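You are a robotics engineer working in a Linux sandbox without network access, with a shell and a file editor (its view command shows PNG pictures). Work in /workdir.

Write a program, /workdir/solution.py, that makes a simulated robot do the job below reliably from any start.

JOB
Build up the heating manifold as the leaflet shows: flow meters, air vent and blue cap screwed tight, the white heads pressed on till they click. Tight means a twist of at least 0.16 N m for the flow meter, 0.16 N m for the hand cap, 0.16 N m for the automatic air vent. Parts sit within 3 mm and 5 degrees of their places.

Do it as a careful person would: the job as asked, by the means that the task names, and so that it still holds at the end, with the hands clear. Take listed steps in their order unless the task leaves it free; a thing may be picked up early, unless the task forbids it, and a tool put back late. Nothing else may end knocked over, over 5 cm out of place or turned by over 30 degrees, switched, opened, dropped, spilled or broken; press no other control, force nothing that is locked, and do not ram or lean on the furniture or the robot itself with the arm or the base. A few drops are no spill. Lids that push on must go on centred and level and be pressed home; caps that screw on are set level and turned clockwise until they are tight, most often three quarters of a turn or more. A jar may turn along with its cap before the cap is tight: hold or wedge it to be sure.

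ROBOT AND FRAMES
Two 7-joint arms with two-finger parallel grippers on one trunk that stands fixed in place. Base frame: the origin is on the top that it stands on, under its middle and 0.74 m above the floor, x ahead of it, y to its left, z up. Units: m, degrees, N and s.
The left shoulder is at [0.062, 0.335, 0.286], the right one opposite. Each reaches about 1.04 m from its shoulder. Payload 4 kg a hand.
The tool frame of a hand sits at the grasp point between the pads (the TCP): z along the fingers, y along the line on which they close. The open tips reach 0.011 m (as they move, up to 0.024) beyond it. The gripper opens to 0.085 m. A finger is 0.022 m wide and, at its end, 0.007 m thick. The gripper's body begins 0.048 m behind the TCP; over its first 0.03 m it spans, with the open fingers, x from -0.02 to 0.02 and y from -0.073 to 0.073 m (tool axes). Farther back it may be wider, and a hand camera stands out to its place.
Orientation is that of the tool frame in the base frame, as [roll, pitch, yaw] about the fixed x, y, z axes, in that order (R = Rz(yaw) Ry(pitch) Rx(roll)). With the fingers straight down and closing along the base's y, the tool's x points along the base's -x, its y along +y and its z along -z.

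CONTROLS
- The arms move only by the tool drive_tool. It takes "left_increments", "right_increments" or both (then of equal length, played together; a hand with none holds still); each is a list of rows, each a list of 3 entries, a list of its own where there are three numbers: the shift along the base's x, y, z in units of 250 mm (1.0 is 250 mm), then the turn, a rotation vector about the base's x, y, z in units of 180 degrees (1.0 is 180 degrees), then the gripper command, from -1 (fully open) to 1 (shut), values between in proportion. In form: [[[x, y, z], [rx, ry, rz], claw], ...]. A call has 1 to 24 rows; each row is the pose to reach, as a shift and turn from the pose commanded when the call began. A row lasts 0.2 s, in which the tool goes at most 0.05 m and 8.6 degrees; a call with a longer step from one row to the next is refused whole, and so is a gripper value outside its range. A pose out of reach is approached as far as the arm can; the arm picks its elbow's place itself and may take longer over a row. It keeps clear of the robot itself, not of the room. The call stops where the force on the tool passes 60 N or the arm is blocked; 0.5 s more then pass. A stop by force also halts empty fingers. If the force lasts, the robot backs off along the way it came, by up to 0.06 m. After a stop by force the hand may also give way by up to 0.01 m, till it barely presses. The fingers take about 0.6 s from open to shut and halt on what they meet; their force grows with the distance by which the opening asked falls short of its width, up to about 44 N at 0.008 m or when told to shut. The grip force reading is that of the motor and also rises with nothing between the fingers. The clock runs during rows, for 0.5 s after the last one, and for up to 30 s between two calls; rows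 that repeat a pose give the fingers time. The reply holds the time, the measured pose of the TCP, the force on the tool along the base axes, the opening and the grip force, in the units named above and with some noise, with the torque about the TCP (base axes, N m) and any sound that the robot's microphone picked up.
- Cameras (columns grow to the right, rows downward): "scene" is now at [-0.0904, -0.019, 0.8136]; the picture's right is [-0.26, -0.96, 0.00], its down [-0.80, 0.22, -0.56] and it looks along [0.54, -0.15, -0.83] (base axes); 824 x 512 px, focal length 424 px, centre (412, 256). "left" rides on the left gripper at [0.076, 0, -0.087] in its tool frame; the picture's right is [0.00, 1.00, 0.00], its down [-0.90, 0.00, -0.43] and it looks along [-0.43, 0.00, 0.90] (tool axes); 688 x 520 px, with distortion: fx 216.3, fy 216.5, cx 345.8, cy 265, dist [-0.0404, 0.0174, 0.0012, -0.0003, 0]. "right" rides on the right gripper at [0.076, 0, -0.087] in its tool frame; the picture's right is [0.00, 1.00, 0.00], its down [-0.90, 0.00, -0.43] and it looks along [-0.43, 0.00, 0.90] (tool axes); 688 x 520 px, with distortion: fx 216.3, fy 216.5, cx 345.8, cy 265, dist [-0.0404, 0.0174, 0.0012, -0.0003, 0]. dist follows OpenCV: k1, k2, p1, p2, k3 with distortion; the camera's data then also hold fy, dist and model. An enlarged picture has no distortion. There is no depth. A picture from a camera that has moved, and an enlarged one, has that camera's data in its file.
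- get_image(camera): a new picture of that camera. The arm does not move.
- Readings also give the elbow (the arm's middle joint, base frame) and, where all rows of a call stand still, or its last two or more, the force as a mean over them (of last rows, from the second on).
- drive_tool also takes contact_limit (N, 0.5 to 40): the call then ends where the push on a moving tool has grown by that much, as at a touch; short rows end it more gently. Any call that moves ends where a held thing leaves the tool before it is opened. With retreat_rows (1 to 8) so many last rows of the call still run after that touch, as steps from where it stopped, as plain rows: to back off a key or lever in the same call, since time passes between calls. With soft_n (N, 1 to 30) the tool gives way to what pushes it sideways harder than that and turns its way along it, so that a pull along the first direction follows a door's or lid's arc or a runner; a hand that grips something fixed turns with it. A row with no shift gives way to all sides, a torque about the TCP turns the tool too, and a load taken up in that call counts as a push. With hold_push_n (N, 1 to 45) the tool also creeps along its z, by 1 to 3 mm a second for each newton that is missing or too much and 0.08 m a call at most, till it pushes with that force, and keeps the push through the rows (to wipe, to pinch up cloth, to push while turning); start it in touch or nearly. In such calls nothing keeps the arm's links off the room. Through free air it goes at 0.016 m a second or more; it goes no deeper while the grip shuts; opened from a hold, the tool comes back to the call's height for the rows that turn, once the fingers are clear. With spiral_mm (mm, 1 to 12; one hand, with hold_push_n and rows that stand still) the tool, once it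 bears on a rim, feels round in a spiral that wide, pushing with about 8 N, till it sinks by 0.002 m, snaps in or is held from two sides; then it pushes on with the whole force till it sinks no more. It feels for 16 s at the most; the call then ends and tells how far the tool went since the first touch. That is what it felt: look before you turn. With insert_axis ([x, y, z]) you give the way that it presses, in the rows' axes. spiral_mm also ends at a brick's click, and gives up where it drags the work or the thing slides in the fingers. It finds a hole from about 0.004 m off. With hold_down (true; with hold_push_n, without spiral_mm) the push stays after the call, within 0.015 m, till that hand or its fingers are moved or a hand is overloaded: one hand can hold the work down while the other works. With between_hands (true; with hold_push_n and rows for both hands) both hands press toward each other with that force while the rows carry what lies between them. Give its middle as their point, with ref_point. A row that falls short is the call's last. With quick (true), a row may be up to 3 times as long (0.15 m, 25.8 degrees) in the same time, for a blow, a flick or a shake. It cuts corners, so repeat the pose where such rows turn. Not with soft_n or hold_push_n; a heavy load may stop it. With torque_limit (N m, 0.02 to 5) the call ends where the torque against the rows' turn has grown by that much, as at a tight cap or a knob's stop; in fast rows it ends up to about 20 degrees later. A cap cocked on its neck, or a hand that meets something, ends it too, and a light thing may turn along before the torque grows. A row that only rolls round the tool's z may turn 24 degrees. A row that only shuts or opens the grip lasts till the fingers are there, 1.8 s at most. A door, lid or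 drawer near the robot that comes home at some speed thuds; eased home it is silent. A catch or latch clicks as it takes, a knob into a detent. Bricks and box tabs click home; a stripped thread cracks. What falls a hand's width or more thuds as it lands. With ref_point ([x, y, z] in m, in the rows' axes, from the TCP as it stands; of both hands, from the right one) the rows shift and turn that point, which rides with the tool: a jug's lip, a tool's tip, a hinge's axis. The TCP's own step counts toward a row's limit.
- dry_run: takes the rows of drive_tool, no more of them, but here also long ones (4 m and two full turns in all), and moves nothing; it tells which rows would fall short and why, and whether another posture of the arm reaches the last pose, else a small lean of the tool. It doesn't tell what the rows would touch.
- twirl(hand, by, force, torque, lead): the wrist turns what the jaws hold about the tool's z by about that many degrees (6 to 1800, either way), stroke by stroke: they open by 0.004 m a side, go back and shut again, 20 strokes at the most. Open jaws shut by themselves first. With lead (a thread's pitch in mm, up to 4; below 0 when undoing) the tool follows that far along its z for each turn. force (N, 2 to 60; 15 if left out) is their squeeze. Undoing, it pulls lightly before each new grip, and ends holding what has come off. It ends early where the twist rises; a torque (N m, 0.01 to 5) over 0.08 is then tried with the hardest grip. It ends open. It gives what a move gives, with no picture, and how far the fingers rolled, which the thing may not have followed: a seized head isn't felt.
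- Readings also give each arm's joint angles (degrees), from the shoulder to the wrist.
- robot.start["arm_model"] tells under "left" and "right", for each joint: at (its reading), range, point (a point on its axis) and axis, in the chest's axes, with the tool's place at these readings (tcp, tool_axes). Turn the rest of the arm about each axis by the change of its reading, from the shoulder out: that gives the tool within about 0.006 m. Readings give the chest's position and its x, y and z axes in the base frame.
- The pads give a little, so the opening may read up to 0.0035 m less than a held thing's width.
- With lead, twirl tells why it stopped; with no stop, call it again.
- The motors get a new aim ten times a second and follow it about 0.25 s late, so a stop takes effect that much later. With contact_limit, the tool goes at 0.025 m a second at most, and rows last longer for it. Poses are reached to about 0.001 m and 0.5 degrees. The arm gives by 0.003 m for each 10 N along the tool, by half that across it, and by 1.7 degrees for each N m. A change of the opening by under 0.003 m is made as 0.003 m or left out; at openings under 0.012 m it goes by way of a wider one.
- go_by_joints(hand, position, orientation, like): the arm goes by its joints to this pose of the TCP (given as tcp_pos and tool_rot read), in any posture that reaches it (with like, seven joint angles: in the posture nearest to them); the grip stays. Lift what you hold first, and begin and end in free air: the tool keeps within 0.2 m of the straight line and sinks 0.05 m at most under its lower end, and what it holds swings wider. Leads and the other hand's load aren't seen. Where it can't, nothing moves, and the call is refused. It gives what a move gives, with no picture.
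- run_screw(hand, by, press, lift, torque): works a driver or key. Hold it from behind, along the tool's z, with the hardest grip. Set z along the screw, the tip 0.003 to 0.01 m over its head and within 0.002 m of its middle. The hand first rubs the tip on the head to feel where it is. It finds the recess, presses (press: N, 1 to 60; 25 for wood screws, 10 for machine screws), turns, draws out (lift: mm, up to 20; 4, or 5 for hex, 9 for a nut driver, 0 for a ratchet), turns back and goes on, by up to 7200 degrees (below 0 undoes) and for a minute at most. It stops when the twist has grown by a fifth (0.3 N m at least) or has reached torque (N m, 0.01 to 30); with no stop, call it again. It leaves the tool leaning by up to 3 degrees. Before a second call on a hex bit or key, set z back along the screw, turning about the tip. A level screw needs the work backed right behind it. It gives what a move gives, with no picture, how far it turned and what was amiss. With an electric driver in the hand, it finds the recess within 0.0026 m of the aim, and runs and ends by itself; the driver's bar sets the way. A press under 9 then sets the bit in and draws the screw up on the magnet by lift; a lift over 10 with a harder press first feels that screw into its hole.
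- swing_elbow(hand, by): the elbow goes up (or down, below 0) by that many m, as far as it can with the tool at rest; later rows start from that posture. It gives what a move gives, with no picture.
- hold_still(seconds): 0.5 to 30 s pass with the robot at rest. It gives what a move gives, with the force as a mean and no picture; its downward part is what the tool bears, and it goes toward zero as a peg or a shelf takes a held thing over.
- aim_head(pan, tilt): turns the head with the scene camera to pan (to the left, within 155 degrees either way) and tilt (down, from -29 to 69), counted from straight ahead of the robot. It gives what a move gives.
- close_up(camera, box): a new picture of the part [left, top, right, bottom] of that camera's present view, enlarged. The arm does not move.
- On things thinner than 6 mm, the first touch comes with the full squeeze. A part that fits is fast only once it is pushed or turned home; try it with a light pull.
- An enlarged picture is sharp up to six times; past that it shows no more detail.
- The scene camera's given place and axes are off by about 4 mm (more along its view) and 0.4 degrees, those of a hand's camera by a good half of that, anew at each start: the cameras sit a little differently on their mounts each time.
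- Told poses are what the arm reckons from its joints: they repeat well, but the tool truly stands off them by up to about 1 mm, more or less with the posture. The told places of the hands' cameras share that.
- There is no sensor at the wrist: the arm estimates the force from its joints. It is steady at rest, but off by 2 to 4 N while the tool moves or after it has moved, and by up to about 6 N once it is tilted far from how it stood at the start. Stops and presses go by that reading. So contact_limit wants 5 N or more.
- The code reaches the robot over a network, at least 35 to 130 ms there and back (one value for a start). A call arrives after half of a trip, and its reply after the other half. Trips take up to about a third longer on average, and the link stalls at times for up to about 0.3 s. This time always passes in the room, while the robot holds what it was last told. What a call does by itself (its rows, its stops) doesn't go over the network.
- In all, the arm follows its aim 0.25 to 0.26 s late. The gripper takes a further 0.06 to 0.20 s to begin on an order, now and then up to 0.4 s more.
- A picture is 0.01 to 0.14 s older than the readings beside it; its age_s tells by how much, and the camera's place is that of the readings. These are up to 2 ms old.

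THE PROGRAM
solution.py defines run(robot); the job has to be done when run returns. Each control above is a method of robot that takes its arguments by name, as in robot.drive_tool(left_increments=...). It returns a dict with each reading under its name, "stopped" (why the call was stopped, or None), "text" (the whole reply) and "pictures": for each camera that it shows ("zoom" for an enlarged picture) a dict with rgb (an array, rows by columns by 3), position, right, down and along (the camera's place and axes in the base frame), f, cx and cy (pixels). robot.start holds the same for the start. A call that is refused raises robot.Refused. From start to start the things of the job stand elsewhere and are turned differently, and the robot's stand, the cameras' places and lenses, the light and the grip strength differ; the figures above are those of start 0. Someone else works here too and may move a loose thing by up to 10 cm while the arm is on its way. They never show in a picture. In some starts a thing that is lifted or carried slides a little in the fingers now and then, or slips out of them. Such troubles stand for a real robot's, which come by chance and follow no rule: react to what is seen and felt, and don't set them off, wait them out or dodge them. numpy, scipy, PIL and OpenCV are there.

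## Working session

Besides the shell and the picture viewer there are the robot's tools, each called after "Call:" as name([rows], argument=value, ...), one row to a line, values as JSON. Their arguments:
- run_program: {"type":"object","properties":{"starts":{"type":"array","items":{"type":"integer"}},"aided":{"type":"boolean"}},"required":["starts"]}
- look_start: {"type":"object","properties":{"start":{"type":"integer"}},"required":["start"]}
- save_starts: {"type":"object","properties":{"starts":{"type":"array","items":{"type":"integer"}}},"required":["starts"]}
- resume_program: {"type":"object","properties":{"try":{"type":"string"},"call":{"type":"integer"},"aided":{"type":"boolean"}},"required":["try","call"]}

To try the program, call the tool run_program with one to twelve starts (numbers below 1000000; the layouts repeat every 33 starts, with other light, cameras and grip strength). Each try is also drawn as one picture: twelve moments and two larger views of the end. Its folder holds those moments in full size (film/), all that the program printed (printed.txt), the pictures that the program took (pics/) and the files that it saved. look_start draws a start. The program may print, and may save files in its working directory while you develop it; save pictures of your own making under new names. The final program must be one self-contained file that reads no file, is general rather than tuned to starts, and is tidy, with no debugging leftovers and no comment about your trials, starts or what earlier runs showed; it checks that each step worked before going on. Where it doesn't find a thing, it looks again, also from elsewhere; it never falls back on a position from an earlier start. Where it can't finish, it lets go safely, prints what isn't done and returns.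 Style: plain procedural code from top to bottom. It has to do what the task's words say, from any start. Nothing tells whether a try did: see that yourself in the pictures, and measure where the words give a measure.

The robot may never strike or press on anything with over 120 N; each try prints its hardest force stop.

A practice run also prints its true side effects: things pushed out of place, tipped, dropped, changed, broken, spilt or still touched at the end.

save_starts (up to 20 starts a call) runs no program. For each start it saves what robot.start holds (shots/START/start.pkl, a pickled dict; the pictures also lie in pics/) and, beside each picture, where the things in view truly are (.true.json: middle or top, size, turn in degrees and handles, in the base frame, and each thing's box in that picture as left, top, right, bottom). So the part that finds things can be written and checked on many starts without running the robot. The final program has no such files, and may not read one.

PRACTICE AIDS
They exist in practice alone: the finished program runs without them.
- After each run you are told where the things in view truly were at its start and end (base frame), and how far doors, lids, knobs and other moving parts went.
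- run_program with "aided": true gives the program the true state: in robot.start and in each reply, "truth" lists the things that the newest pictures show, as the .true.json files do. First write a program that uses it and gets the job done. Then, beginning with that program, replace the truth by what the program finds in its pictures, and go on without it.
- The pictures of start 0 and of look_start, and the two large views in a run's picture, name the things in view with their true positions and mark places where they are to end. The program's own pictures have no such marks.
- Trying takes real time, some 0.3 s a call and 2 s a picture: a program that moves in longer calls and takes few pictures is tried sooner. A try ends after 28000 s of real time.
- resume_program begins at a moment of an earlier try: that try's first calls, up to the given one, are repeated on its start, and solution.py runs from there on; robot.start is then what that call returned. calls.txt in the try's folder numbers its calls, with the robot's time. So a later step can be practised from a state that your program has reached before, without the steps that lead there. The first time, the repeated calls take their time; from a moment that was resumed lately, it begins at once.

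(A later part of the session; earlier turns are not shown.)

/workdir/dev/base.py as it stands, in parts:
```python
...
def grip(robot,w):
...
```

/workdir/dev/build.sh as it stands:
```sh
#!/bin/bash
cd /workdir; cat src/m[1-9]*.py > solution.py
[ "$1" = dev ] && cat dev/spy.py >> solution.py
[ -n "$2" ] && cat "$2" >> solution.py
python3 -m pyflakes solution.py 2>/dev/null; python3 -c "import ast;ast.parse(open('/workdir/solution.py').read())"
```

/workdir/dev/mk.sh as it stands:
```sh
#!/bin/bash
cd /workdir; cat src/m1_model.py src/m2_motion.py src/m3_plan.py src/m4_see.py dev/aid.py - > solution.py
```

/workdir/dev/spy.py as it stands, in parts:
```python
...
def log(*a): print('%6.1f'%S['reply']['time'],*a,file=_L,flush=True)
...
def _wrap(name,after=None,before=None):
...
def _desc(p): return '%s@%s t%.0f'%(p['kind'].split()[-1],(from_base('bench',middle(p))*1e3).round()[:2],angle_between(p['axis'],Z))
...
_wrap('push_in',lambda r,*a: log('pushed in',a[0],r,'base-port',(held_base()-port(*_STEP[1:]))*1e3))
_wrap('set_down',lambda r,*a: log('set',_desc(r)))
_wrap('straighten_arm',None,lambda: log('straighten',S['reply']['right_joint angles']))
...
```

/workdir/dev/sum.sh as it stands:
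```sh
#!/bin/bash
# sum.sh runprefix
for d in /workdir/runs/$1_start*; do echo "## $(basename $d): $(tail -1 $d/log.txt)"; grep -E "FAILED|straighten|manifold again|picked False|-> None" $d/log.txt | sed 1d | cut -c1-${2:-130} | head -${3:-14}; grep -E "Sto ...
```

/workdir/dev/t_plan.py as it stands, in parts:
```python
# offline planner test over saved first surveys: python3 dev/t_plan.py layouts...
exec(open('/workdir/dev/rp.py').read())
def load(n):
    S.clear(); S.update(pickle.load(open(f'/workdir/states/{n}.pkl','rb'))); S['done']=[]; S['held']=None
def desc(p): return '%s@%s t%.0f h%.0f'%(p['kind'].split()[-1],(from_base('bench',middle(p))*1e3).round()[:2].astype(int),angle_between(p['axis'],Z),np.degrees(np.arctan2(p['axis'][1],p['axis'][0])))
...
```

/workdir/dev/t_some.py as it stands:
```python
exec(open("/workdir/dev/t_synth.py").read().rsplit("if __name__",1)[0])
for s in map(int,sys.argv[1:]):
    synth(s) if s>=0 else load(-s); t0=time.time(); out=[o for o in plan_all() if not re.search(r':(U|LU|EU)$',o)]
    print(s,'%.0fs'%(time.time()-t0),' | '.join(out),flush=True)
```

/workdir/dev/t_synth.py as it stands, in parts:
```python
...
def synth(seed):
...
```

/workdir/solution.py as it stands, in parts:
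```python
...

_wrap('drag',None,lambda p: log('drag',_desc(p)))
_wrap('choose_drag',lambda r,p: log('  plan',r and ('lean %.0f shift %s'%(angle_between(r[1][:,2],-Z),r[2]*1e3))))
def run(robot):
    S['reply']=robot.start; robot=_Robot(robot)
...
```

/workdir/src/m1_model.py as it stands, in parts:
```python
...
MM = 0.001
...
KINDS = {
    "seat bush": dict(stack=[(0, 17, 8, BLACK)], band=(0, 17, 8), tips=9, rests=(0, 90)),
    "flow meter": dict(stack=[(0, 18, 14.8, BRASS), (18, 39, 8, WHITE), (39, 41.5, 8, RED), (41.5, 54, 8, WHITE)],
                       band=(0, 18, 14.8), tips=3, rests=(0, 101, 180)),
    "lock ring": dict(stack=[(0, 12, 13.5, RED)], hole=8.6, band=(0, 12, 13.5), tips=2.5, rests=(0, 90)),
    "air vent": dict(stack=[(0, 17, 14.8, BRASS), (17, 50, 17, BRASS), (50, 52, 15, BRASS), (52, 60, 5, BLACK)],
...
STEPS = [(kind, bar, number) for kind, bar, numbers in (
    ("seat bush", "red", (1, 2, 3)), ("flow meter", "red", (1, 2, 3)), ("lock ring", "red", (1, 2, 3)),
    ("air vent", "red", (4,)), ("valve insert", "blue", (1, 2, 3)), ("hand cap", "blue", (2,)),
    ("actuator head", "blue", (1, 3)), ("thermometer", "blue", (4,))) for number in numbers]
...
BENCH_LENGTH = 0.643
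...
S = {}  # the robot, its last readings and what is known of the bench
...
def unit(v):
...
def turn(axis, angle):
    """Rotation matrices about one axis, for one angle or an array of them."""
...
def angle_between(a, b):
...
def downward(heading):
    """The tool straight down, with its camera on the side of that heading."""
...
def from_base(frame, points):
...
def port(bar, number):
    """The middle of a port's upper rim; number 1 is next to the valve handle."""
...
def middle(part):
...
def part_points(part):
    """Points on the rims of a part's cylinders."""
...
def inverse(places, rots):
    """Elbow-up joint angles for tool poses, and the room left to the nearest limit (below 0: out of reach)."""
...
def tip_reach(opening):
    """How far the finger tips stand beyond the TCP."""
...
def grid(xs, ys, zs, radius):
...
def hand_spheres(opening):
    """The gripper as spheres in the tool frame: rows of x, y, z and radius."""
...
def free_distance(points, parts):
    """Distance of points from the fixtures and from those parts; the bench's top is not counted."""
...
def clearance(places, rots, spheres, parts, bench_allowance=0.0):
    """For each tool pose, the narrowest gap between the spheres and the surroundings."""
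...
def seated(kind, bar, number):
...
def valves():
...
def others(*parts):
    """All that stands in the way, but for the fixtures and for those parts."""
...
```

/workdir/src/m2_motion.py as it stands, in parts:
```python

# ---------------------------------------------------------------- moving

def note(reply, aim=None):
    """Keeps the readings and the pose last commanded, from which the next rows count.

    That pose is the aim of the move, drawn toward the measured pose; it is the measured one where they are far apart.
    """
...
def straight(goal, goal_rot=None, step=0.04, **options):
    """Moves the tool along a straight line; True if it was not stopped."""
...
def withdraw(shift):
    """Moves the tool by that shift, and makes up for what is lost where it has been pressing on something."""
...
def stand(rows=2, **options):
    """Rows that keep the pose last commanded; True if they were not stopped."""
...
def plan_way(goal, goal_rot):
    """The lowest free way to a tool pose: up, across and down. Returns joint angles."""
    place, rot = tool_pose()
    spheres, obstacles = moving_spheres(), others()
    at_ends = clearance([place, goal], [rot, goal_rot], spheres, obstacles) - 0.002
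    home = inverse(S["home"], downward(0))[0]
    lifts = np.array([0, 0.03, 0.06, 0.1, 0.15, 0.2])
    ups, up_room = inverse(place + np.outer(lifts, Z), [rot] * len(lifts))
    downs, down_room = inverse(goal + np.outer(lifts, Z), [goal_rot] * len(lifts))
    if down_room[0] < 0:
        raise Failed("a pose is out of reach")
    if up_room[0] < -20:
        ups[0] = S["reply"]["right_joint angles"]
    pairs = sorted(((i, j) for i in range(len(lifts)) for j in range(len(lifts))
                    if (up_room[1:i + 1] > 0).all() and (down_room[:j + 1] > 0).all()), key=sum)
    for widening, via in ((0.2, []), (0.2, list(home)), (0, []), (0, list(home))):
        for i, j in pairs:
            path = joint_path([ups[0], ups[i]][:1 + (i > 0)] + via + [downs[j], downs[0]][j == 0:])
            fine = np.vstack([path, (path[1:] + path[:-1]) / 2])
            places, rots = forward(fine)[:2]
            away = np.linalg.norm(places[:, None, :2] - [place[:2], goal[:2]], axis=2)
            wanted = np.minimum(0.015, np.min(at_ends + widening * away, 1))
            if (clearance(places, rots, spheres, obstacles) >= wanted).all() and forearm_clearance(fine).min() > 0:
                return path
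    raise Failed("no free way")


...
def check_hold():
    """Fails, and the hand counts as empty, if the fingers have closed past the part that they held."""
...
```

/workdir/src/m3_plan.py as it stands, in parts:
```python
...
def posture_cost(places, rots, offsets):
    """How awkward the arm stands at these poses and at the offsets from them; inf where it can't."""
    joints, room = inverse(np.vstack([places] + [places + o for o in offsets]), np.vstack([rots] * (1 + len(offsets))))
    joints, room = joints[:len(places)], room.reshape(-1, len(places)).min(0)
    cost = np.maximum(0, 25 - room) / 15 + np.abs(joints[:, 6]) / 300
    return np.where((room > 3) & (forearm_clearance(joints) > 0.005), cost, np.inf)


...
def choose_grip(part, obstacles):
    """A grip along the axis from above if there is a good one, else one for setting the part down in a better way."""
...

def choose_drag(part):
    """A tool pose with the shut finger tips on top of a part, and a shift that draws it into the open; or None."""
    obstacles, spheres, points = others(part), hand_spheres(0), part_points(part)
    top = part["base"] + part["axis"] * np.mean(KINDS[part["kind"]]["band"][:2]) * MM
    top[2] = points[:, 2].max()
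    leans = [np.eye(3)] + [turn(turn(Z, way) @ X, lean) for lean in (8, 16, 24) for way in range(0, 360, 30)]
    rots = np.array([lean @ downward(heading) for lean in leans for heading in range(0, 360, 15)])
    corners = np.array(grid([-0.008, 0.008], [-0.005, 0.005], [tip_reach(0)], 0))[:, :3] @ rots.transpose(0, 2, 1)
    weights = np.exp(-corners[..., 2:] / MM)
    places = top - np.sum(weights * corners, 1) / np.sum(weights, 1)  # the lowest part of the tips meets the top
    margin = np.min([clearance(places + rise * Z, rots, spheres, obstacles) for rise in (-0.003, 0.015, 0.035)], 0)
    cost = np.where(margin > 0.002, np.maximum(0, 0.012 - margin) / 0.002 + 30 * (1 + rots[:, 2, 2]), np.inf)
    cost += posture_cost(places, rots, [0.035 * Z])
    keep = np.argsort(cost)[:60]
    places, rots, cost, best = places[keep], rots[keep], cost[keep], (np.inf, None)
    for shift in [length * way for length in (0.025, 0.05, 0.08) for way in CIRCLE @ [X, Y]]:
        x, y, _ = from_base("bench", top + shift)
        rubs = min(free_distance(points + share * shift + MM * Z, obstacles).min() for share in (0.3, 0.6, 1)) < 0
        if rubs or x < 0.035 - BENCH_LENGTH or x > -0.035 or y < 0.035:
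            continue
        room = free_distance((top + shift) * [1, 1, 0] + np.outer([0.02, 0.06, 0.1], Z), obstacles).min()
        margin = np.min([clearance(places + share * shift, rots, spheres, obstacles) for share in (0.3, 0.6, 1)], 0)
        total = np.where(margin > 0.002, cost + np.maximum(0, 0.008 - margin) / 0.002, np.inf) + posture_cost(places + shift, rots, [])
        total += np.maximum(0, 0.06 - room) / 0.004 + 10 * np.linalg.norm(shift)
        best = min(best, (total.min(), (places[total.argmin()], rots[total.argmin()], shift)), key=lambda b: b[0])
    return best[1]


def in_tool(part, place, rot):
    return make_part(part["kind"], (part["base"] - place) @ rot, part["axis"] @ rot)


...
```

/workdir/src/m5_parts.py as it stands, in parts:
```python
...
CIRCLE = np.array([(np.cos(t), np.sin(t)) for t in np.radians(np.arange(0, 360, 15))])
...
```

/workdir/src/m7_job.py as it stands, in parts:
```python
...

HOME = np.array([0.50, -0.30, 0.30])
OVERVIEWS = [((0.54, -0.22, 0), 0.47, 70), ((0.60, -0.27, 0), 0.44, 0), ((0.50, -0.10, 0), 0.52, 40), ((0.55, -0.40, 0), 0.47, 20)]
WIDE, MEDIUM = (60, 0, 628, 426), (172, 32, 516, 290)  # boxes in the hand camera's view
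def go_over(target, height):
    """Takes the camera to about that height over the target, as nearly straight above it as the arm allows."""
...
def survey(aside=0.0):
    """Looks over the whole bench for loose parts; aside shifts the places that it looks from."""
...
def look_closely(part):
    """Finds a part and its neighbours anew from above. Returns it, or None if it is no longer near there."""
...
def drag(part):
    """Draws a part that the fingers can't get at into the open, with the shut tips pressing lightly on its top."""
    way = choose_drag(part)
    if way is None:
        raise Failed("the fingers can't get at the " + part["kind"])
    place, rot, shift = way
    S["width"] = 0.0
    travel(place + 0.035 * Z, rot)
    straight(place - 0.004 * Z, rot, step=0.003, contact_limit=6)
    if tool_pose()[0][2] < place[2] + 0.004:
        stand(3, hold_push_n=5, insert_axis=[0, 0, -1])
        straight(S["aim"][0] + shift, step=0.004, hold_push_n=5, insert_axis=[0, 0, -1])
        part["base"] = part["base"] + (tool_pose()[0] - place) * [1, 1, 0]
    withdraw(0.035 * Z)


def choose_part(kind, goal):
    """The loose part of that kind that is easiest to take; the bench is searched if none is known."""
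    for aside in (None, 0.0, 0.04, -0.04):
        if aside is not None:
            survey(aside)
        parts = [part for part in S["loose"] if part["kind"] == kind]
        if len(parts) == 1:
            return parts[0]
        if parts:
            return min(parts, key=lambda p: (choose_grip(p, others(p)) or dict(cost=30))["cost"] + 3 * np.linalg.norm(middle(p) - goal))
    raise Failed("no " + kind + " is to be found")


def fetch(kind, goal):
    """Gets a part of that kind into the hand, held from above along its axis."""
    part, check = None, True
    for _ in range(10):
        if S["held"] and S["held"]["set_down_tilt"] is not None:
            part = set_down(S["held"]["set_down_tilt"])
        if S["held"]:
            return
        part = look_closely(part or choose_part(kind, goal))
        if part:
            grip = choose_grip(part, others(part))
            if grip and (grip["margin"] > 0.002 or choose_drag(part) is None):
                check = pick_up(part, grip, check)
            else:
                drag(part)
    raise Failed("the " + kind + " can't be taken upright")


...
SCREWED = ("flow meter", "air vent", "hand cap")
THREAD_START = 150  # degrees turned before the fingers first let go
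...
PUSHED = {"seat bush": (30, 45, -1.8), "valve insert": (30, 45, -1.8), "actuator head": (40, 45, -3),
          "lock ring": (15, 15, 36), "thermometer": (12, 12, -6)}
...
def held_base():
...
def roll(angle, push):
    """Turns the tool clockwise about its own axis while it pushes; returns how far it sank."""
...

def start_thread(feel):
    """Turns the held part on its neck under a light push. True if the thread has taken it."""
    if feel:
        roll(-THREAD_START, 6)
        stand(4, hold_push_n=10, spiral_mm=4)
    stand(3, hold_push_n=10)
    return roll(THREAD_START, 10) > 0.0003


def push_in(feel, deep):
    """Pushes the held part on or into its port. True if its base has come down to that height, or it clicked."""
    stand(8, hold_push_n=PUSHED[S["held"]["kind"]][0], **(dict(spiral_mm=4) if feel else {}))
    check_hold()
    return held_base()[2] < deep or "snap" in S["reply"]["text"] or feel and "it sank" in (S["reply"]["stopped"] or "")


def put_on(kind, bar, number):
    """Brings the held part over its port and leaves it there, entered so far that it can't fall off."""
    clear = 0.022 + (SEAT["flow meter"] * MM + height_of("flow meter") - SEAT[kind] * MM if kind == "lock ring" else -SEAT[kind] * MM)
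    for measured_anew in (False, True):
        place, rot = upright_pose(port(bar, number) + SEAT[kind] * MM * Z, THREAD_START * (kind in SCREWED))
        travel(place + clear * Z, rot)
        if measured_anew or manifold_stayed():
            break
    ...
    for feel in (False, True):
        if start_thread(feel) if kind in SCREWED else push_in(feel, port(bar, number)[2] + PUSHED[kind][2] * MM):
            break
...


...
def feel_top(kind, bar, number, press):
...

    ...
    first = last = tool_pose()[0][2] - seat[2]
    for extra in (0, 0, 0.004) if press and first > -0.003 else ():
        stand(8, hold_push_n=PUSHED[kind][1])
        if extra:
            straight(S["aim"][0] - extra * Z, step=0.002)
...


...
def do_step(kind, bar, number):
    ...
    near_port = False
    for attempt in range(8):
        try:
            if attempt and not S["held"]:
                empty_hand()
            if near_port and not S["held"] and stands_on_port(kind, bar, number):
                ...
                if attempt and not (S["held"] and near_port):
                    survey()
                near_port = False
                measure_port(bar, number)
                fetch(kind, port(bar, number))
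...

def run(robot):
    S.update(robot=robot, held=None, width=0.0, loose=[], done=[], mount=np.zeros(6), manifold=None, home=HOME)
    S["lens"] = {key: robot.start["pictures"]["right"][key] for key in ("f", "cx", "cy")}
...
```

View /tmp/m.png

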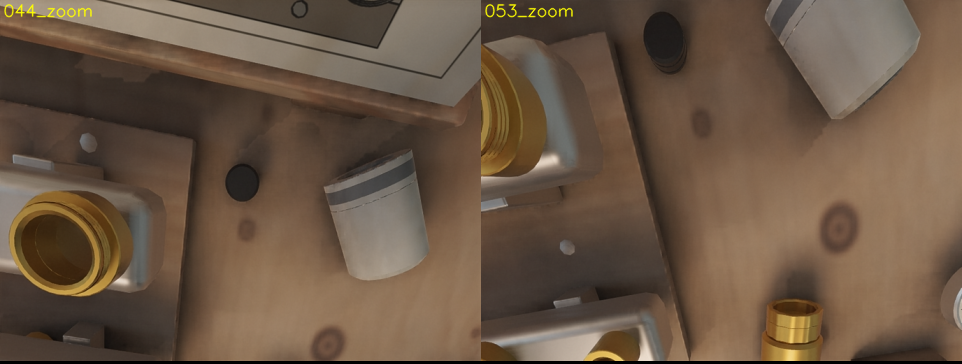

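```bash
cd /workdir; python3 - <<'E'
def sub(f,a,b,n=1):
    s=open(f).read(); assert s.count(a)>=1,(f,a); s=s.replace(a,b) if n==0 else s.replace(a,b,n); open(f,'w').write(s)
f='src/m3_plan.py'
s=open(f).read(); a=s.index('def choose_drag'); b=s.index('def in_tool')
s=s[:a]+'''def is_roomy(grip):
    return grip is not None and grip["margin"] > 0.002


def choose_drag(part):
    """A tool pose with the shut finger tips on top of a part, and a shift that draws it into the open; or None."""
    obstacles, spheres, points = others(part), hand_spheres(0), part_points(part)
    top = part["base"] + part["axis"] * np.mean(KINDS[part["kind"]]["band"][:2]) * MM
    top[2] = points[:, 2].max()
    leans = [np.eye(3)] + [turn(turn(Z, way) @ X, lean) for lean in (6, 12, 18) for way in range(0, 360, 30)]
    rots = np.array([lean @ downward(heading) for lean in leans for heading in range(0, 360, 12)])
    corners = np.array(grid([-0.011, 0.011], [-0.007, 0.007], [tip_reach(0)], 0))[:, :3] @ rots.transpose(0, 2, 1)
    weights = np.exp(-corners[..., 2:] / MM)
    places = top - np.sum(weights * corners, 1) / np.sum(weights, 1)  # the lowest spot of the tips meets the top

    def tightness(shifts):
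        margin = np.min([clearance(places + shift, rots, spheres, obstacles) for shift in shifts], 0)
        return np.where(margin > 0.002, np.maximum(0, 0.009 - margin) / 0.0015, np.inf)

    cost = np.degrees(np.arccos(-rots[:, 2, 2].clip(-1, 1))) / 5 + posture_cost(places, rots, [0.035 * Z, 0.09 * Z])
    keep = np.argsort(cost + tightness([0 * Z, 0.035 * Z]))[:80]
    places, rots, cost, best = places[keep], rots[keep], cost[keep], (np.inf, None)
    for shift in [length * way for length in (0.025, 0.05, 0.08) for way in CIRCLE @ [X, Y]]:
        x, y, _ = from_base("bench", top + shift)
        rubs = min(free_distance(points + share * shift + MM * Z, obstacles).min() for share in (0.3, 0.6, 1)) < 0
        if rubs or x < 0.035 - BENCH_LENGTH or x > -0.035 or y < 0.035:
            continue
        behind = -0.003 * unit(shift)  # pressed ahead of its middle, the part would tip and stay behind
        room = free_distance((top + shift) * [1, 1, 0] + np.outer([0.02, 0.06, 0.1], Z), obstacles).min()
        total = cost + tightness([behind, behind + 0.02 * Z, 0.3 * shift, 0.6 * shift, shift]) + posture_cost(places + shift, rots, [])
        total += np.maximum(0, 0.06 - room) / 0.004 + 10 * np.linalg.norm(shift)
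        best = min(best, (total.min(), (places[total.argmin()] + behind, rots[total.argmin()], shift)), key=lambda b: b[0])
    return best[1]


'''+s[b:]
open(f,'w').write(s)
sub(f,'''    """How awkward the arm stands at these poses and at the offsets from them; inf where it can't."""''','''    """How awkward the arm stands at these poses and at the offsets from them; inf where it can't.

    After a failure a random whim joins in, so that the next try goes about it in another way.
    """''')
sub(f,'''np.abs(joints[:, 6]) / 300
''','''np.abs(joints[:, 6]) / 300 + np.abs(np.sum(rots * S["whim"], (1, 2)))
''')
f='src/m7_job.py'
sub(f,'''            if grip and (grip["margin"] > 0.002 or choose_drag(part) is None):''','''            if is_roomy(grip) or grip and choose_drag(part) is None:''')
sub(f,'''def choose_part(''','''def clear_corners():
    """Draws out the parts that the fingers would not get at once the parts before them are fitted."""
    def is_hemmed_in(part):
        turn_comes = max(i for i, step in enumerate(STEPS) if step[0] == part["kind"])
        return not is_roomy(choose_grip(part, [seated(*step) for step in STEPS[:turn_comes]] + valves()))

    for part in [part for part in S["loose"] if is_hemmed_in(part)]:
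        try:
            for _ in range(3):
                part = look_closely(part)
                if part is None or not is_hemmed_in(part):
                    break
                drag(part)
        except Failed as trouble:
            print("Clearing a corner:", trouble)


def choose_part(''')
sub(f,'''    return roll(THREAD_START, 10) > 0.0003
''','''    sank = roll(THREAD_START, 10)
    depth = rim - held_base()[2]
    return depth < 0.005 and (sank > 0.0003 or depth > 0.0018)
''')
sub(f,'def start_thread(feel):','def start_thread(feel, rim):')
sub(f,'if start_thread(feel) if kind in SCREWED else push_in(feel, port(bar, number)[2] + PUSHED[kind][2] * MM):','if (start_thread if kind in SCREWED else push_in)(feel, port(bar, number)[2]):')
sub(f,'''def push_in(feel, deep):
    """Pushes the held part on or into its port. True if its base has come down to that height, or it clicked."""
    stand(8, hold_push_n=PUSHED[S["held"]["kind"]][0], **(dict(spiral_mm=4) if feel else {}))
    check_hold()
    return held_base()[2] < deep or''','''def push_in(feel, rim):
    """Pushes the held part on or into its port. True if it has entered far enough, or it clicked."""
    push, _, entered = PUSHED[S["held"]["kind"]]
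    stand(8, hold_push_n=push, **(dict(spiral_mm=4) if feel else {}))
    check_hold()
    return held_base()[2] < rim + entered * MM or''')
sub(f,'''    for extra in (0, 0, 0.004) if press and first > -0.003 else ():
        stand(8, hold_push_n=PUSHED[kind][1])
''','''    for share, extra in ((0.7, 0), (1, 0), (1, 0), (1, 0.004)) if press and first > -0.003 else ():
        stand(8, hold_push_n=share * PUSHED[kind][1])
''')
sub(f,'''    for attempt in range(8):
        try:
''','''    for attempt in range(8):
        S["whim"] = np.random.default_rng(attempt).normal(0, 0.5 * min(attempt, 3), (3, 3))
        try:
''')
sub(f,'manifold=None, home=HOME)','manifold=None, whim=0.0)')
sub(f,'''        survey()
        for step in STEPS:''','''        survey()
        clear_corners()
        for step in STEPS:''')
sub(f,'''HOME = np.array([0.50, -0.30, 0.30])
''','')
f='src/m2_motion.py'
sub(f,'S["home"]','HOME',0)
sub(f,'''# ---------------------------------------------------------------- moving

''','''# ---------------------------------------------------------------- moving

HOME = np.array([0.50, -0.30, 0.30])


''')
sub('dev/t_plan.py',"S['held']=None","S['held']=None; S['whim']=0.0")
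sub('dev/t_plan.py','''    out=[]
''','''    out=[]
    def hem(part):
        k=max(i for i, step in enumerate(STEPS) if step[0] == part["kind"])
        return not is_roomy(choose_grip(part, [seated(*step) for step in STEPS[:k]] + valves()))
    for p in S['loose']:
        for _ in range(3):
            if not hem(p): break
            w=choose_drag(p)
            out.append('early '+desc(p)+(' D[m%.0f lean%.0f %s]'%(clearance(w[0],w[1],hand_spheres(0),others(p))[0]*1e3,angle_between(w[1][:,2],-Z),(w[2][:2]*1e3).round().astype(int)) if w else ' none'))
            if not w: break
            p['base']=p['base']+w[2]
''')
sub('dev/spy.py',"_wrap('set_down'","""_wrap('drag',None,lambda p: log('drag',_desc(p)))
_wrap('choose_drag',lambda r,p: log('  plan',r and ('lean %.0f shift %s'%(angle_between(r[1][:,2],-Z),r[2]*1e3))))
_wrap('set_down'""")
E
python3 dev/t_some.py -14 -17 4 7 10 11 & python3 dev/t_some.py 16 26 28 44 0 ; wait
```

```text
-14 24s early ring@[-487  328] t0 h0 D[m2 lean6 [-13 -22]]
16 29s early insert@[-162  331] t0 h0 D[m2 lean18 [ 57 -57]] | insert@[-165  280] t0 h-180:(m3.0 g7)U
26 25s early meter@[-516  318] t101 h-98 D[m3 lean0 [-13 -48]]
-17 49s early bush@[-173  332] t0 h0 D[m2 lean18 [25  0]] | bush@[-148  332] t0 h0:D[m2 lean18 [-25   0]]D[m2 lean18 [25  0]]D[m2 lean18 [-25   0]]D[m2 lean18 [25  0]]D[m2 lean18 [-25   0]]
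28 27s early ring@[-122  325] t0 h-0 D[m9 lean18 [77 21]]
4 29s early bush@[-153  341] t0 h180 none | bush@[-153  341] t0 h180: FAIL
44 22s early ring@[-514  340] t0 h-180 none | ring@[-514  340] t0 h-180:(m1.0 g7)U
7 19s early ring@[-486  306] t0 h-180 D[m8 lean6 [-21 -77]]
0 21s early insert@[-501  327] t0 h180 D[m5 lean0 [-13 -48]]
10 29s early insert@[-163  342] t0 h-0 none | insert@[-163  342] t0 h-0: FAIL
11 21s early thermometer@[-163  337] t0 h0 D[m5 lean18 [80  0]]
```

```bash
cd /workdir; python3 - <<'E'
def sub(f,a,b,n=1):
    s=open(f).read(); assert s.count(a)>=1,(f,a); s=s.replace(a,b) if n==0 else s.replace(a,b,n); open(f,'w').write(s)
f='src/m3_plan.py'
sub(f,'for lean in (6, 12, 18) for way in range(0, 360, 30)]','for lean in (8, 16, 24, 32) for way in range(0, 360, 20)]')
sub(f,'for heading in range(0, 360, 12)])','for heading in range(0, 360, 15)])')
sub(f,'clip(-1, 1))) / 5 + posture_cost(places, rots, [0.035 * Z, 0.09 * Z])','clip(-1, 1))) / 8 + posture_cost(places, rots, [0.035 * Z, 0.07 * Z])')
sub(f,'behind = -0.003 *','behind = -0.004 *')
sub(f,'np.maximum(0, 0.06 - room) / 0.004 + 10','np.maximum(0, 0.06 - room) / 0.003 + 10')
E
python3 dev/t_some.py -14 -17 4 7 10 11 & python3 dev/t_some.py 16 26 28 44 0 ; wait
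```

```text
-14 22s early ring@[-487  328] t0 h0 D[m10 lean32 [-21 -77]]
16 28s early insert@[-162  331] t0 h0 D[m5 lean24 [ 57 -57]] | insert@[-165  280] t0 h-180:(m3.0 g7)U
-17 21s early bush@[-173  332] t0 h0 D[m8 lean32 [ 40 -69]]
26 24s early meter@[-516  318] t101 h-98 D[m3 lean0 [-13 -48]]
4 21s early bush@[-153  341] t0 h180 D[m6 lean32 [-13 -48]]
28 25s early ring@[-122  325] t0 h-0 D[m11 lean24 [77 21]]
7 19s early ring@[-486  306] t0 h-180 D[m9 lean8 [-21 -77]]
44 18s early ring@[-514  340] t0 h-180 D[m3 lean32 [ 25 -43]]
10 30s early insert@[-163  342] t0 h-0 none | insert@[-163  342] t0 h-0: FAIL
0 24s early insert@[-501  327] t0 h180 D[m10 lean24 [-21 -77]]
11 21s early thermometer@[-163  337] t0 h0 D[m9 lean24 [80  0]]
```

```bash
cd /workdir; cat > /tmp/t8.py <<'E'
exec(open("/workdir/dev/t_synth.py").read().rsplit("if __name__",1)[0])
def fake(place,rot,w=0.0):
    S['reply']={'right_tcp_pos':list(place),'right_tool_rot':Rotation.from_matrix(rot).as_euler('xyz',degrees=True),'right_opening':w,'right_joint angles':inverse(place,rot)[0][0]}; S['width']=w
def travel(p,r): fake(p,r)
for n,xy in ((-14,(-487,328)),(-17,(-173,332)),(16,(-162,331)),(4,(-153,341)),(44,(-514,340)),(0,(-501,327)),(11,(-163,337))):
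    synth(n) if n>=0 else load(-n); p=min(S['loose'],key=lambda p:np.linalg.norm(from_base('bench',middle(p))[:2]*1e3-xy))
    fake(HOME,downward(0)); go_over(middle(p)*[1,1,0],0.19)
    pl,r,sh=choose_drag(p); q,room=inverse(pl+np.outer([0,.035,.065,.095,.135,.185],Z),[r]*6)
    try: path=plan_way(pl+0.035*Z,r); ok=len(path)
    except Failed as e: ok=e
    print(n,desc(p),ok,'lean dir',np.degrees(np.arctan2(-r[1,2],-r[0,2])).round(),sh,room.round(),q[0].round(),(clearance(pl+np.outer([0,.035,.065,.095,.135,.185],Z),[r]*6,hand_spheres(0),others(p))*1e3).round())
E
python3 /tmp/t8.py
```

```text
-14 ring@[-487  328] t0 h0 28 lean dir -90.0 [-0.02 -0.08  0.  ] [13. 14. 15. 16. 19. 24.] [ 19.  39.   0. 132. -95.  30.  59.] [10.  9. 15. 31. 51. 76.]
-17 bush@[-173  332] t0 h0 18 lean dir -70.0 [ 0.04 -0.07  0.  ] [31. 30. 28. 27. 23. 16.] [ 10.  69.   0.  46. -33.  74.  17.] [ 8.  7.  9. 21. 51. 76.]
16 insert@[-162  331] t0 h0 15 lean dir -110.0 [ 0.06 -0.06  0.  ] [42. 41. 39. 37. 33. 27.] [  9.  62.   0.  57. -27.  52.   6.] [ 5.  6. 19. 34. 54. 79.]
4 bush@[-153  341] t0 h180 15 lean dir -90.0 [-0.01 -0.05  0.  ] [27. 26. 24. 22. 18. 10.] [  1.  71.   0.  42. -34.  71.  11.] [ 6. -1. 10. 25. 45. 70.]
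44 ring@[-514  340] t0 h-180 26 lean dir -70.0 [ 0.03 -0.04  0.  ] [ 8.  9. 10. 12. 15. 19.] [  14.   39.    0.  137.  -78.   33. -102.] [ 3. -0.  6. 21. 42. 67.]
0 insert@[-501  327] t0 h180 8 lean dir -70.0 [-0.02 -0.08  0.  ] [ 8. 10. 11. 13. 17. 22.] [  9.  33.   0. 137. -60.  28.  63.] [10.  9. 21. 36. 56. 82.]
11 thermometer@[-163  337] t0 h0 16 lean dir -110.0 [0.08 0.   0.  ] [39. 43. 46. 49. 46. 41.] [ 15.  56.   0.  69. -29.  44.   4.] [ 9.  6. 21. 36. 56. 81.]
```

```bash
cd /workdir; python3 - <<'E'
def sub(f,a,b,n=1):
    s=open(f).read(); assert s.count(a)>=1,(f,a); s=s.replace(a,b) if n==0 else s.replace(a,b,n); open(f,'w').write(s)
f='src/m3_plan.py'
sub(f,'''    def tightness(shifts):
        margin = np.min([clearance(places + shift, rots, spheres, obstacles) for shift in shifts], 0)
''','''    def tightness(start, shifts):
        way_in = [start + share * (Z - rots[:, :, 2]) for share in (0, 0.01, 0.02)]
        margin = np.min([clearance(places + shift, rots, spheres, obstacles) for shift in way_in + shifts], 0)
''')
sub(f,'posture_cost(places, rots, [0.035 * Z, 0.07 * Z])','posture_cost(places, rots, [0.03 * (Z - rots[:, :, 2])])')
sub(f,'tightness([0 * Z, 0.035 * Z]))[:80]','tightness(0, []))[:80]')
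sub(f,'tightness([behind, behind + 0.02 * Z, 0.3 * shift, 0.6 * shift, shift])','tightness(behind, [0.3 * shift, 0.6 * shift, shift])')
f='src/m7_job.py'
sub(f,'''    S["width"] = 0.0
    travel(place + 0.035 * Z, rot)
    straight(place - 0.004 * Z, rot, step=0.003, contact_limit=6)
''','''    S["width"], back = 0.0, 0.02 * (Z - rot[:, 2])
    travel(place + back, rot)
    straight(place - 0.1 * back, rot, step=0.003, contact_limit=6)
''')
sub(f,'''    withdraw(0.035 * Z)


def clear''','''    withdraw(back)


def clear''')
E
sed -i 's/plan_way(pl+0.035\*Z,r)/plan_way(pl+0.02*(Z-r[:,2]),r)/' /tmp/t8.py; python3 /tmp/t8.py | cut -c1-90; dev/build.sh dev
```

```text
-14 ring@[-487  328] t0 h0 10 lean dir -90.0 [-0.02 -0.08  0.  ] [13. 14. 15. 16. 19. 24.]
-17 bush@[-173  332] t0 h0 18 lean dir -70.0 [ 0.04 -0.07  0.  ] [31. 30. 28. 27. 23. 16.]
16 insert@[-162  331] t0 h0 14 lean dir -110.0 [ 0.06 -0.06  0.  ] [42. 41. 39. 37. 34. 28
4 bush@[-153  341] t0 h180 15 lean dir -90.0 [-0.01 -0.05  0.  ] [27. 26. 24. 22. 18. 10.]
44 ring@[-514  340] t0 h-180 no free way lean dir -70.0 [-0.05  0.    0.  ] [11. 13. 14. 1
0 insert@[-501  327] t0 h180 8 lean dir -70.0 [-0.02 -0.08  0.  ] [ 8. 10. 11. 13. 17. 22.
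11 thermometer@[-163  337] t0 h0 17 lean dir -110.0 [0.08 0.   0.  ] [39. 43. 46. 49. 46. 
```

Call:
run_program(starts=[14,17,3,8,9,11], aided=true)

```text
start 14: the program ran to its end; ended at 1503 s after 614 calls; force stops 0; side effects: none; picture: runs/034_start14/film.png
truly, at the start (base frame, m): heating manifold middle [0.524, -0.12, 0.053], turned 0.0 degrees; seat bush middle [0.519, -0.349, 0.009], turned -129.0 degrees; lock ring middle [0.256, -0.253, 0.006], turned 92.0 degrees; valve insert middle [0.237, -0.361, 0.011], turned 123.0 degrees; seat bush middle [0.744, -0.076, 0.009], turned -169.0 degrees; lock ring middle [0.363, -0.062, 0.006], turned -95.0 degrees; valve insert middle [0.573, -0.237, 0.011], turned -165.0 degrees; seat bush middle [0.345, -0.213, 0.009], turned -78.0 degrees; lock ring middle [0.563, -0.302, 0.006], turned -72.0 degrees; valve insert middle [0.51, -0.254, 0.011], turned 124.0 degrees; dial thermometer middle [0.635, -0.245, 0.016], turned 179.0 degrees; flow meter middle [0.438, -0.35, 0.013], turned 27.0 degrees; flow meter middle [0.294, -0.112, 0.013], turned -118.0 degrees; flow meter middle [0.315, -0.292, 0.013], turned 130.0 degrees; actuator head middle [0.443, -0.268, 0.019], turned 119.0 degrees; actuator head middle [0.674, -0.31, 0.019], turned -151.0 degrees
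truly, at the end (base frame, m): heating manifold middle [0.524, -0.119, 0.053], turned 0.0 degrees; seat bush middle [0.461, -0.079, 0.098], turned -123.0 degrees; lock ring middle [0.576, -0.079, 0.123], turned 118.0 degrees; valve insert middle [0.576, -0.159, 0.073], turned -171.0 degrees; seat bush middle [0.577, -0.079, 0.098], turned 146.0 degrees; lock ring middle [0.518, -0.079, 0.123], turned -91.0 degrees; valve insert middle [0.519, -0.159, 0.073], turned -168.0 degrees; seat bush middle [0.519, -0.079, 0.098], turned -76.0 degrees; lock ring middle [0.461, -0.079, 0.123], turned -68.0 degrees; valve insert middle [0.461, -0.159, 0.073], turned 134.0 degrees; dial thermometer middle [0.634, -0.158, 0.078], turned -148.0 degrees; flow meter middle [0.46, -0.08, 0.126], turned -57.0 degrees; flow meter middle [0.576, -0.079, 0.126], turned -50.0 degrees; flow meter middle [0.518, -0.079, 0.126], turned -34.0 degrees; actuator head middle [0.461, -0.159, 0.097], turned -74.0 degrees; actuator head middle [0.577, -0.159, 0.097], turned -68.0 degrees

start 17: the program ran to its end; ended at 1452 s after 570 calls; force stops 0; side effects: none; picture: runs/034_start17/film.png
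truly, at the start (base frame, m): heating manifold middle [0.524, -0.12, 0.053], turned 0.0 degrees; seat bush middle [0.344, -0.256, 0.009], turned 141.0 degrees; lock ring middle [0.245, -0.363, 0.006], turned -66.0 degrees; valve insert middle [0.559, -0.317, 0.011], turned -99.0 degrees; seat bush middle [0.677, -0.056, 0.009], turned -63.0 degrees; lock ring middle [0.493, -0.27, 0.006], turned 72.0 degrees; valve insert middle [0.634, -0.268, 0.011], turned -156.0 degrees; seat bush middle [0.547, -0.359, 0.009], turned -58.0 degrees; lock ring middle [0.319, -0.173, 0.006], turned -102.0 degrees; valve insert middle [0.632, -0.322, 0.011], turned 37.0 degrees; dial thermometer middle [0.813, -0.181, 0.016], turned 94.0 degrees; flow meter middle [0.312, -0.328, 0.013], turned 166.0 degrees; flow meter middle [0.422, -0.294, 0.013], turned -106.0 degrees; flow meter middle [0.573, -0.265, 0.013], turned -26.0 degrees; actuator head middle [0.744, -0.061, 0.019], turned 123.0 degrees; actuator head middle [0.813, -0.326, 0.019], turned -120.0 degrees
truly, at the end (base frame, m): heating manifold middle [0.524, -0.119, 0.053], turned 0.0 degrees; seat bush middle [0.577, -0.079, 0.098], turned 143.0 degrees; lock ring middle [0.577, -0.079, 0.123], turned -55.0 degrees; valve insert middle [0.461, -0.159, 0.073], turned -93.0 degrees; seat bush middle [0.519, -0.079, 0.098], turned -60.0 degrees; lock ring middle [0.46, -0.079, 0.123], turned 75.0 degrees; valve insert middle [0.518, -0.159, 0.073], turned -154.0 degrees; seat bush middle [0.461, -0.079, 0.098], turned -56.0 degrees; lock ring middle [0.518, -0.079, 0.123], turned -89.0 degrees; valve insert middle [0.576, -0.159, 0.073], turned 45.0 degrees; dial thermometer middle [0.635, -0.158, 0.078], turned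 48.0 degrees; flow meter middle [0.576, -0.079, 0.126], turned -82.0 degrees; flow meter middle [0.518, -0.079, 0.126], turned 137.0 degrees; flow meter middle [0.46, -0.079, 0.126], turned -92.0 degrees; actuator head middle [0.461, -0.159, 0.097], turned -108.0 degrees; actuator head middle [0.577, -0.159, 0.097], turned -89.0 degrees

start 3: the program ran to its end; ended at 1547 s after 602 calls; force stops 0; side effects: none; picture: runs/034_start3/film.png
truly, at the start (base frame, m): heating manifold middle [0.524, -0.12, 0.053], turned 0.0 degrees; seat bush middle [0.289, -0.08, 0.009], turned -173.0 degrees; lock ring middle [0.338, -0.153, 0.006], turned -88.0 degrees; valve insert middle [0.792, -0.2, 0.011], turned -34.0 degrees; seat bush middle [0.344, -0.204, 0.009], turned -12.0 degrees; lock ring middle [0.424, -0.328, 0.006], turned 171.0 degrees; valve insert middle [0.617, -0.252, 0.011], turned 179.0 degrees; seat bush middle [0.581, -0.233, 0.009], turned -161.0 degrees; lock ring middle [0.515, -0.267, 0.006], turned 22.0 degrees; valve insert middle [0.377, -0.237, 0.011], turned -89.0 degrees; dial thermometer middle [0.715, -0.128, 0.016], turned -148.0 degrees; flow meter middle [0.45, -0.25, 0.013], turned 81.0 degrees; flow meter middle [0.351, -0.3, 0.013], turned -163.0 degrees; flow meter middle [0.26, -0.199, 0.013], turned -79.0 degrees; actuator head middle [0.578, -0.303, 0.019], turned 22.0 degrees; actuator head middle [0.692, -0.208, 0.019], turned -75.0 degrees
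truly, at the end (base frame, m): heating manifold middle [0.524, -0.12, 0.053], turned 0.0 degrees; seat bush middle [0.518, -0.079, 0.098], turned -173.0 degrees; lock ring middle [0.576, -0.079, 0.123], turned -85.0 degrees; seat bush middle [0.576, -0.079, 0.098], turned -11.0 degrees; lock ring middle [0.517, -0.079, 0.123], turned 175.0 degrees; valve insert middle [0.461, -0.16, 0.073], turned 178.0 degrees; seat bush middle [0.46, -0.08, 0.098], turned -161.0 degrees; lock ring middle [0.46, -0.079, 0.123], turned 26.0 degrees; valve insert middle [0.519, -0.16, 0.073], turned -83.0 degrees; dial thermometer middle [0.634, -0.159, 0.078], turned -127.0 degrees; flow meter middle [0.46, -0.08, 0.126], turned -39.0 degrees; flow meter middle [0.518, -0.08, 0.126], turned -38.0 degrees; flow meter middle [0.576, -0.08, 0.126], turned -83.0 degrees; actuator head middle [0.46, -0.16, 0.097], turned -77.0 degrees; actuator head middle [0.576, -0.16, 0.097], turned -72.0 degrees; hand cap middle [0.518, -0.16, 0.087], turned 34.0 degrees
seat bush on red port 1: the fingers missed the seat bush

start 8: the program ran to its end; ended at 1544 s after 613 calls; force stops 0; side effects: none; picture: runs/034_start8/film.png
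truly, at the start (base frame, m): heating manifold middle [0.574, -0.17, 0.053], turned 0.0 degrees; seat bush middle [0.467, -0.412, 0.009], turned -173.0 degrees; lock ring middle [0.512, -0.291, 0.006], turned -108.0 degrees; valve insert middle [0.406, -0.209, 0.011], turned -154.0 degrees; seat bush middle [0.268, -0.405, 0.009], turned -135.0 degrees; lock ring middle [0.395, -0.382, 0.006], turned 170.0 degrees; valve insert middle [0.589, -0.388, 0.011], turned 0.0 degrees; seat bush middle [0.869, -0.368, 0.009], turned 64.0 degrees; lock ring middle [0.366, -0.135, 0.006], turned -75.0 degrees; valve insert middle [0.548, -0.336, 0.011], turned -65.0 degrees; dial thermometer middle [0.759, -0.286, 0.016], turned 125.0 degrees; flow meter middle [0.322, -0.379, 0.013], turned -151.0 degrees; flow meter middle [0.381, -0.299, 0.013], turned -150.0 degrees; flow meter middle [0.598, -0.287, 0.013], turned 91.0 degrees; actuator head middle [0.668, -0.309, 0.019], turned 108.0 degrees; actuator head middle [0.768, -0.211, 0.019], turned -68.0 degrees
truly, at the end (base frame, m): heating manifold middle [0.575, -0.171, 0.053], turned 0.0 degrees; seat bush middle [0.511, -0.132, 0.098], turned -167.0 degrees; lock ring middle [0.511, -0.132, 0.123], turned -110.0 degrees; valve insert middle [0.627, -0.211, 0.073], turned -158.0 degrees; seat bush middle [0.627, -0.131, 0.098], turned -111.0 degrees; lock ring middle [0.627, -0.131, 0.123], turned 176.0 degrees; valve insert middle [0.511, -0.212, 0.073], turned -5.0 degrees; lock ring middle [0.569, -0.132, 0.123], turned -79.0 degrees; valve insert middle [0.569, -0.212, 0.073], turned -59.0 degrees; dial thermometer middle [0.686, -0.211, 0.078], turned 159.0 degrees; flow meter middle [0.627, -0.131, 0.126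], turned -70.0 degrees; flow meter middle [0.569, -0.131, 0.126], turned -61.0 degrees; flow meter middle [0.511, -0.132, 0.126], turned -43.0 degrees; actuator head middle [0.511, -0.212, 0.097], turned -96.0 degrees; actuator head middle [0.628, -0.211, 0.097], turned -87.0 degrees; hand cap middle [0.569, -0.211, 0.087], turned 21.0 degrees
valve insert on blue port 1: the fingers missed the valve insert

start 9: the program ran to its end; ended at 1450 s after 583 calls; force stops 0; side effects: none; picture: runs/034_start9/film.png
truly, at the start (base frame, m): heating manifold middle [0.508, -0.185, 0.053], turned -1.0 degrees; seat bush middle [0.561, -0.4, 0.009], turned 116.0 degrees; lock ring middle [0.47, -0.34, 0.006], turned -121.0 degrees; valve insert middle [0.545, -0.347, 0.011], turned -86.0 degrees; seat bush middle [0.257, -0.343, 0.009], turned 169.0 degrees; lock ring middle [0.313, -0.345, 0.006], turned 85.0 degrees; valve insert middle [0.736, -0.342, 0.011], turned -176.0 degrees; seat bush middle [0.744, -0.108, 0.009], turned 118.0 degrees; lock ring middle [0.385, -0.377, 0.006], turned -141.0 degrees; valve insert middle [0.686, -0.232, 0.011], turned 123.0 degrees; dial thermometer middle [0.788, -0.243, 0.016], turned 175.0 degrees; flow meter middle [0.317, -0.145, 0.013], turned -82.0 degrees; flow meter middle [0.323, -0.406, 0.013], turned 59.0 degrees; flow meter middle [0.373, -0.314, 0.013], turned -139.0 degrees; actuator head middle [0.609, -0.329, 0.019], turned -3.0 degrees; actuator head middle [0.804, -0.162, 0.019], turned 63.0 degrees
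truly, at the end (base frame, m): heating manifold middle [0.508, -0.185, 0.053], turned -1.0 degrees; seat bush middle [0.445, -0.144, 0.098], turned 122.0 degrees; lock ring middle [0.445, -0.144, 0.123], turned -116.0 degrees; valve insert middle [0.443, -0.224, 0.073], turned -80.0 degrees; seat bush middle [0.561, -0.146, 0.098], turned 123.0 degrees; lock ring middle [0.561, -0.145, 0.123], turned 97.0 degrees; valve insert middle [0.56, -0.225, 0.073], turned 176.0 degrees; seat bush middle [0.503, -0.145, 0.098], turned 142.0 degrees; lock ring middle [0.502, -0.145, 0.123], turned -135.0 degrees; valve insert middle [0.502, -0.225, 0.073], turned 134.0 degrees; dial thermometer middle [0.618, -0.226, 0.078], turned 85.0 degrees; flow meter middle [0.561, -0.146, 0.126], turned -68.0 degrees; flow meter middle [0.503, -0.145, 0.126], turned -76.0 degrees; flow meter middle [0.445, -0.144, 0.126], turned -77.0 degrees; actuator head middle [0.56, -0.225, 0.097], turned -86.0 degrees; actuator head middle [0.444, -0.224, 0.097], turned -114.0 degrees

start 11: the program ran to its end; ended at 1559 s after 616 calls; force stops 0; side effects: none; picture: runs/034_start11/film.png
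truly, at the start (base frame, m): heating manifold middle [0.524, -0.12, 0.053], turned 0.0 degrees; seat bush middle [0.333, -0.222, 0.009], turned 75.0 degrees; lock ring middle [0.344, -0.096, 0.006], turned -175.0 degrees; valve insert middle [0.746, -0.177, 0.011], turned 21.0 degrees; seat bush middle [0.424, -0.256, 0.009], turned -147.0 degrees; lock ring middle [0.33, -0.329, 0.006], turned -130.0 degrees; valve insert middle [0.785, -0.344, 0.011], turned 1.0 degrees; seat bush middle [0.523, -0.367, 0.009], turned 83.0 degrees; lock ring middle [0.307, -0.163, 0.006], turned -16.0 degrees; valve insert middle [0.562, -0.27, 0.011], turned 76.0 degrees; dial thermometer middle [0.644, -0.303, 0.016], turned 103.0 degrees; flow meter middle [0.271, -0.088, 0.013], turned 107.0 degrees; flow meter middle [0.248, -0.246, 0.013], turned 146.0 degrees; flow meter middle [0.492, -0.245, 0.013], turned 85.0 degrees; actuator head middle [0.741, -0.121, 0.019], turned -45.0 degrees; actuator head middle [0.731, -0.311, 0.019], turned 165.0 degrees
truly, at the end (base frame, m): heating manifold middle [0.521, -0.125, 0.053], turned 3.0 degrees; seat bush middle [0.572, -0.082, 0.098], turned 80.0 degrees; lock ring middle [0.455, -0.087, 0.123], turned -177.0 degrees; valve insert middle [0.46, -0.168, 0.073], turned 28.0 degrees; seat bush middle [0.514, -0.084, 0.098], turned -141.0 degrees; lock ring middle [0.572, -0.083, 0.123], turned -124.0 degrees; seat bush middle [0.456, -0.087, 0.098], turned 87.0 degrees; lock ring middle [0.514, -0.086, 0.123], turned -16.0 degrees; valve insert middle [0.575, -0.162, 0.073], turned 85.0 degrees; dial thermometer middle [0.634, -0.159, 0.078], turned 137.0 degrees; flow meter middle [0.514, -0.085, 0.126], turned -49.0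 degrees; flow meter middle [0.572, -0.082, 0.126], turned -52.0 degrees; flow meter middle [0.456, -0.087, 0.126], turned -51.0 degrees; actuator head middle [0.576, -0.162, 0.097], turned -84.0 degrees; actuator head middle [0.459, -0.167, 0.097], turned -88.0 degrees; hand cap middle [0.517, -0.165, 0.087], turned 96.0 degrees
```

```bash
cd /workdir; dev/sum.sh 034 150 12; grep -h -A8 " drag " runs/034_*/log.txt | cut -c1-150 | head -40
```

```text
## 034_start11: 1558.8 end 17 cpu 92
 607.1 manifold again (array([ 0.5, -0.1,  0. ]), np.float64(2.5810841542758847))
1554.8 straighten [18.3, 47.3, 3.6, 65.0, -2.8, 67.8, 25.3]
## 034_start14: 1503.1 end 17 cpu 108
1066.1 straighten [4.5, 35.6, -6.1, 100.4, -175.5, -44.3, -175.1]
1499.1 straighten [12.5, 47.8, -8.2, 64.6, 6.5, 67.9, 19.5]
## 034_start17: 1452.0 end 17 cpu 99
1448.0 straighten [19.2, 47.4, 5.5, 64.7, -4.3, 68.1, 26.1]
## 034_start3: 1547.3 end 17 cpu 120
 103.7 FAILED the fingers missed the seat bush call 42 pic 17
1542.2 straighten [41.9, 57.9, 61.4, 66.0, -48.8, 81.5, 52.3]
## 034_start8: 1543.8 end 17 cpu 130
1068.6 FAILED the fingers missed the valve insert call 383 pic 75
1539.1 straighten [25.1, 55.7, 37.4, 54.3, -30.7, 78.1, 45.0]
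## 034_start9: 1449.8 end 17 cpu 91
1444.2 straighten [31.0, 47.1, 40.3, 75.1, -30.8, 68.6, 41.1]
  88.2 drag ring@[-486.  327.] t0
  88.2   plan lean 32 shift [-20.7 -77.3   0. ]
  98.8    #37 drive contact=6 [357.1 -60.9  34.7] F [0.0, 0.4, 5.1] w 0.0  
 102.4    #38 drive hold_pu=5 insert_=[0, 0, -1] [357.1 -61.   34.7] F [0.1, 0.4, 5.4] w 0.0  
 103.6    #39 drive hold_pu=5 insert_=[0, 0, -1] [ 335.9 -138.    34.5] F [0.3, 0.1, 5.6] w 0.0  
 112.1 look ring@[-507.  251.] t0 -> ring@[-507.  250.] t0 q1.00 s0.85 truth-est [-0.7 -0.9  0. ] tilt 0/0 pic 16
 112.1 == ('seat bush', 'red', 1) call 42
 114.8 port red 1 origin [ 518.5 -118.9    0. ] truth-est [-0.5 -1.1  0. ]
 117.5 look bush@[-330.   40.] t0 -> bush@[-330.   39.] t0 q0.91 s0.83 truth-est [-0.6 -0.1  0.5] tilt 0/0 pic 18
--
  89.6 drag bush@[-173.  332.] t0
  89.6   plan lean 32 shift [ 40.  -69.3   0. ]
 101.3    #37 drive contact=6 [673.  -58.   39.7] F [-2.6, 0.3, 3.2] w 0.0  
 104.9    #38 drive hold_pu=5 insert_=[0, 0, -1] [673.1 -57.9  39.6] F [-3.8, 0.7, 5.5] w 0.0  
 106.0    #39 drive hold_pu=5 insert_=[0, 0, -1] [ 712.9 -126.6   39.8] F [-2.9, 2.2, 6.8] w 0.0  
 115.1 look bush@[-133.  265.] t0 -> bush@[-134.  263.] t0 q0.92 s0.85 truth-est [ 0.9 -0.5  0.5] tilt 0/0 pic 16
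 115.1 == ('seat bush', 'red', 1) call 43
 120.0 port red 1 origin [ 517.9 -119.     0. ] truth-est [ 0.1 -1.   0. ]
 122.9 look bush@[-302.   31.] t0 -> bush@[-303.   30.] t0 q0.93 s0.84 truth-est [-0.3 -1.   0.5] tilt 0/0 pic 18
```

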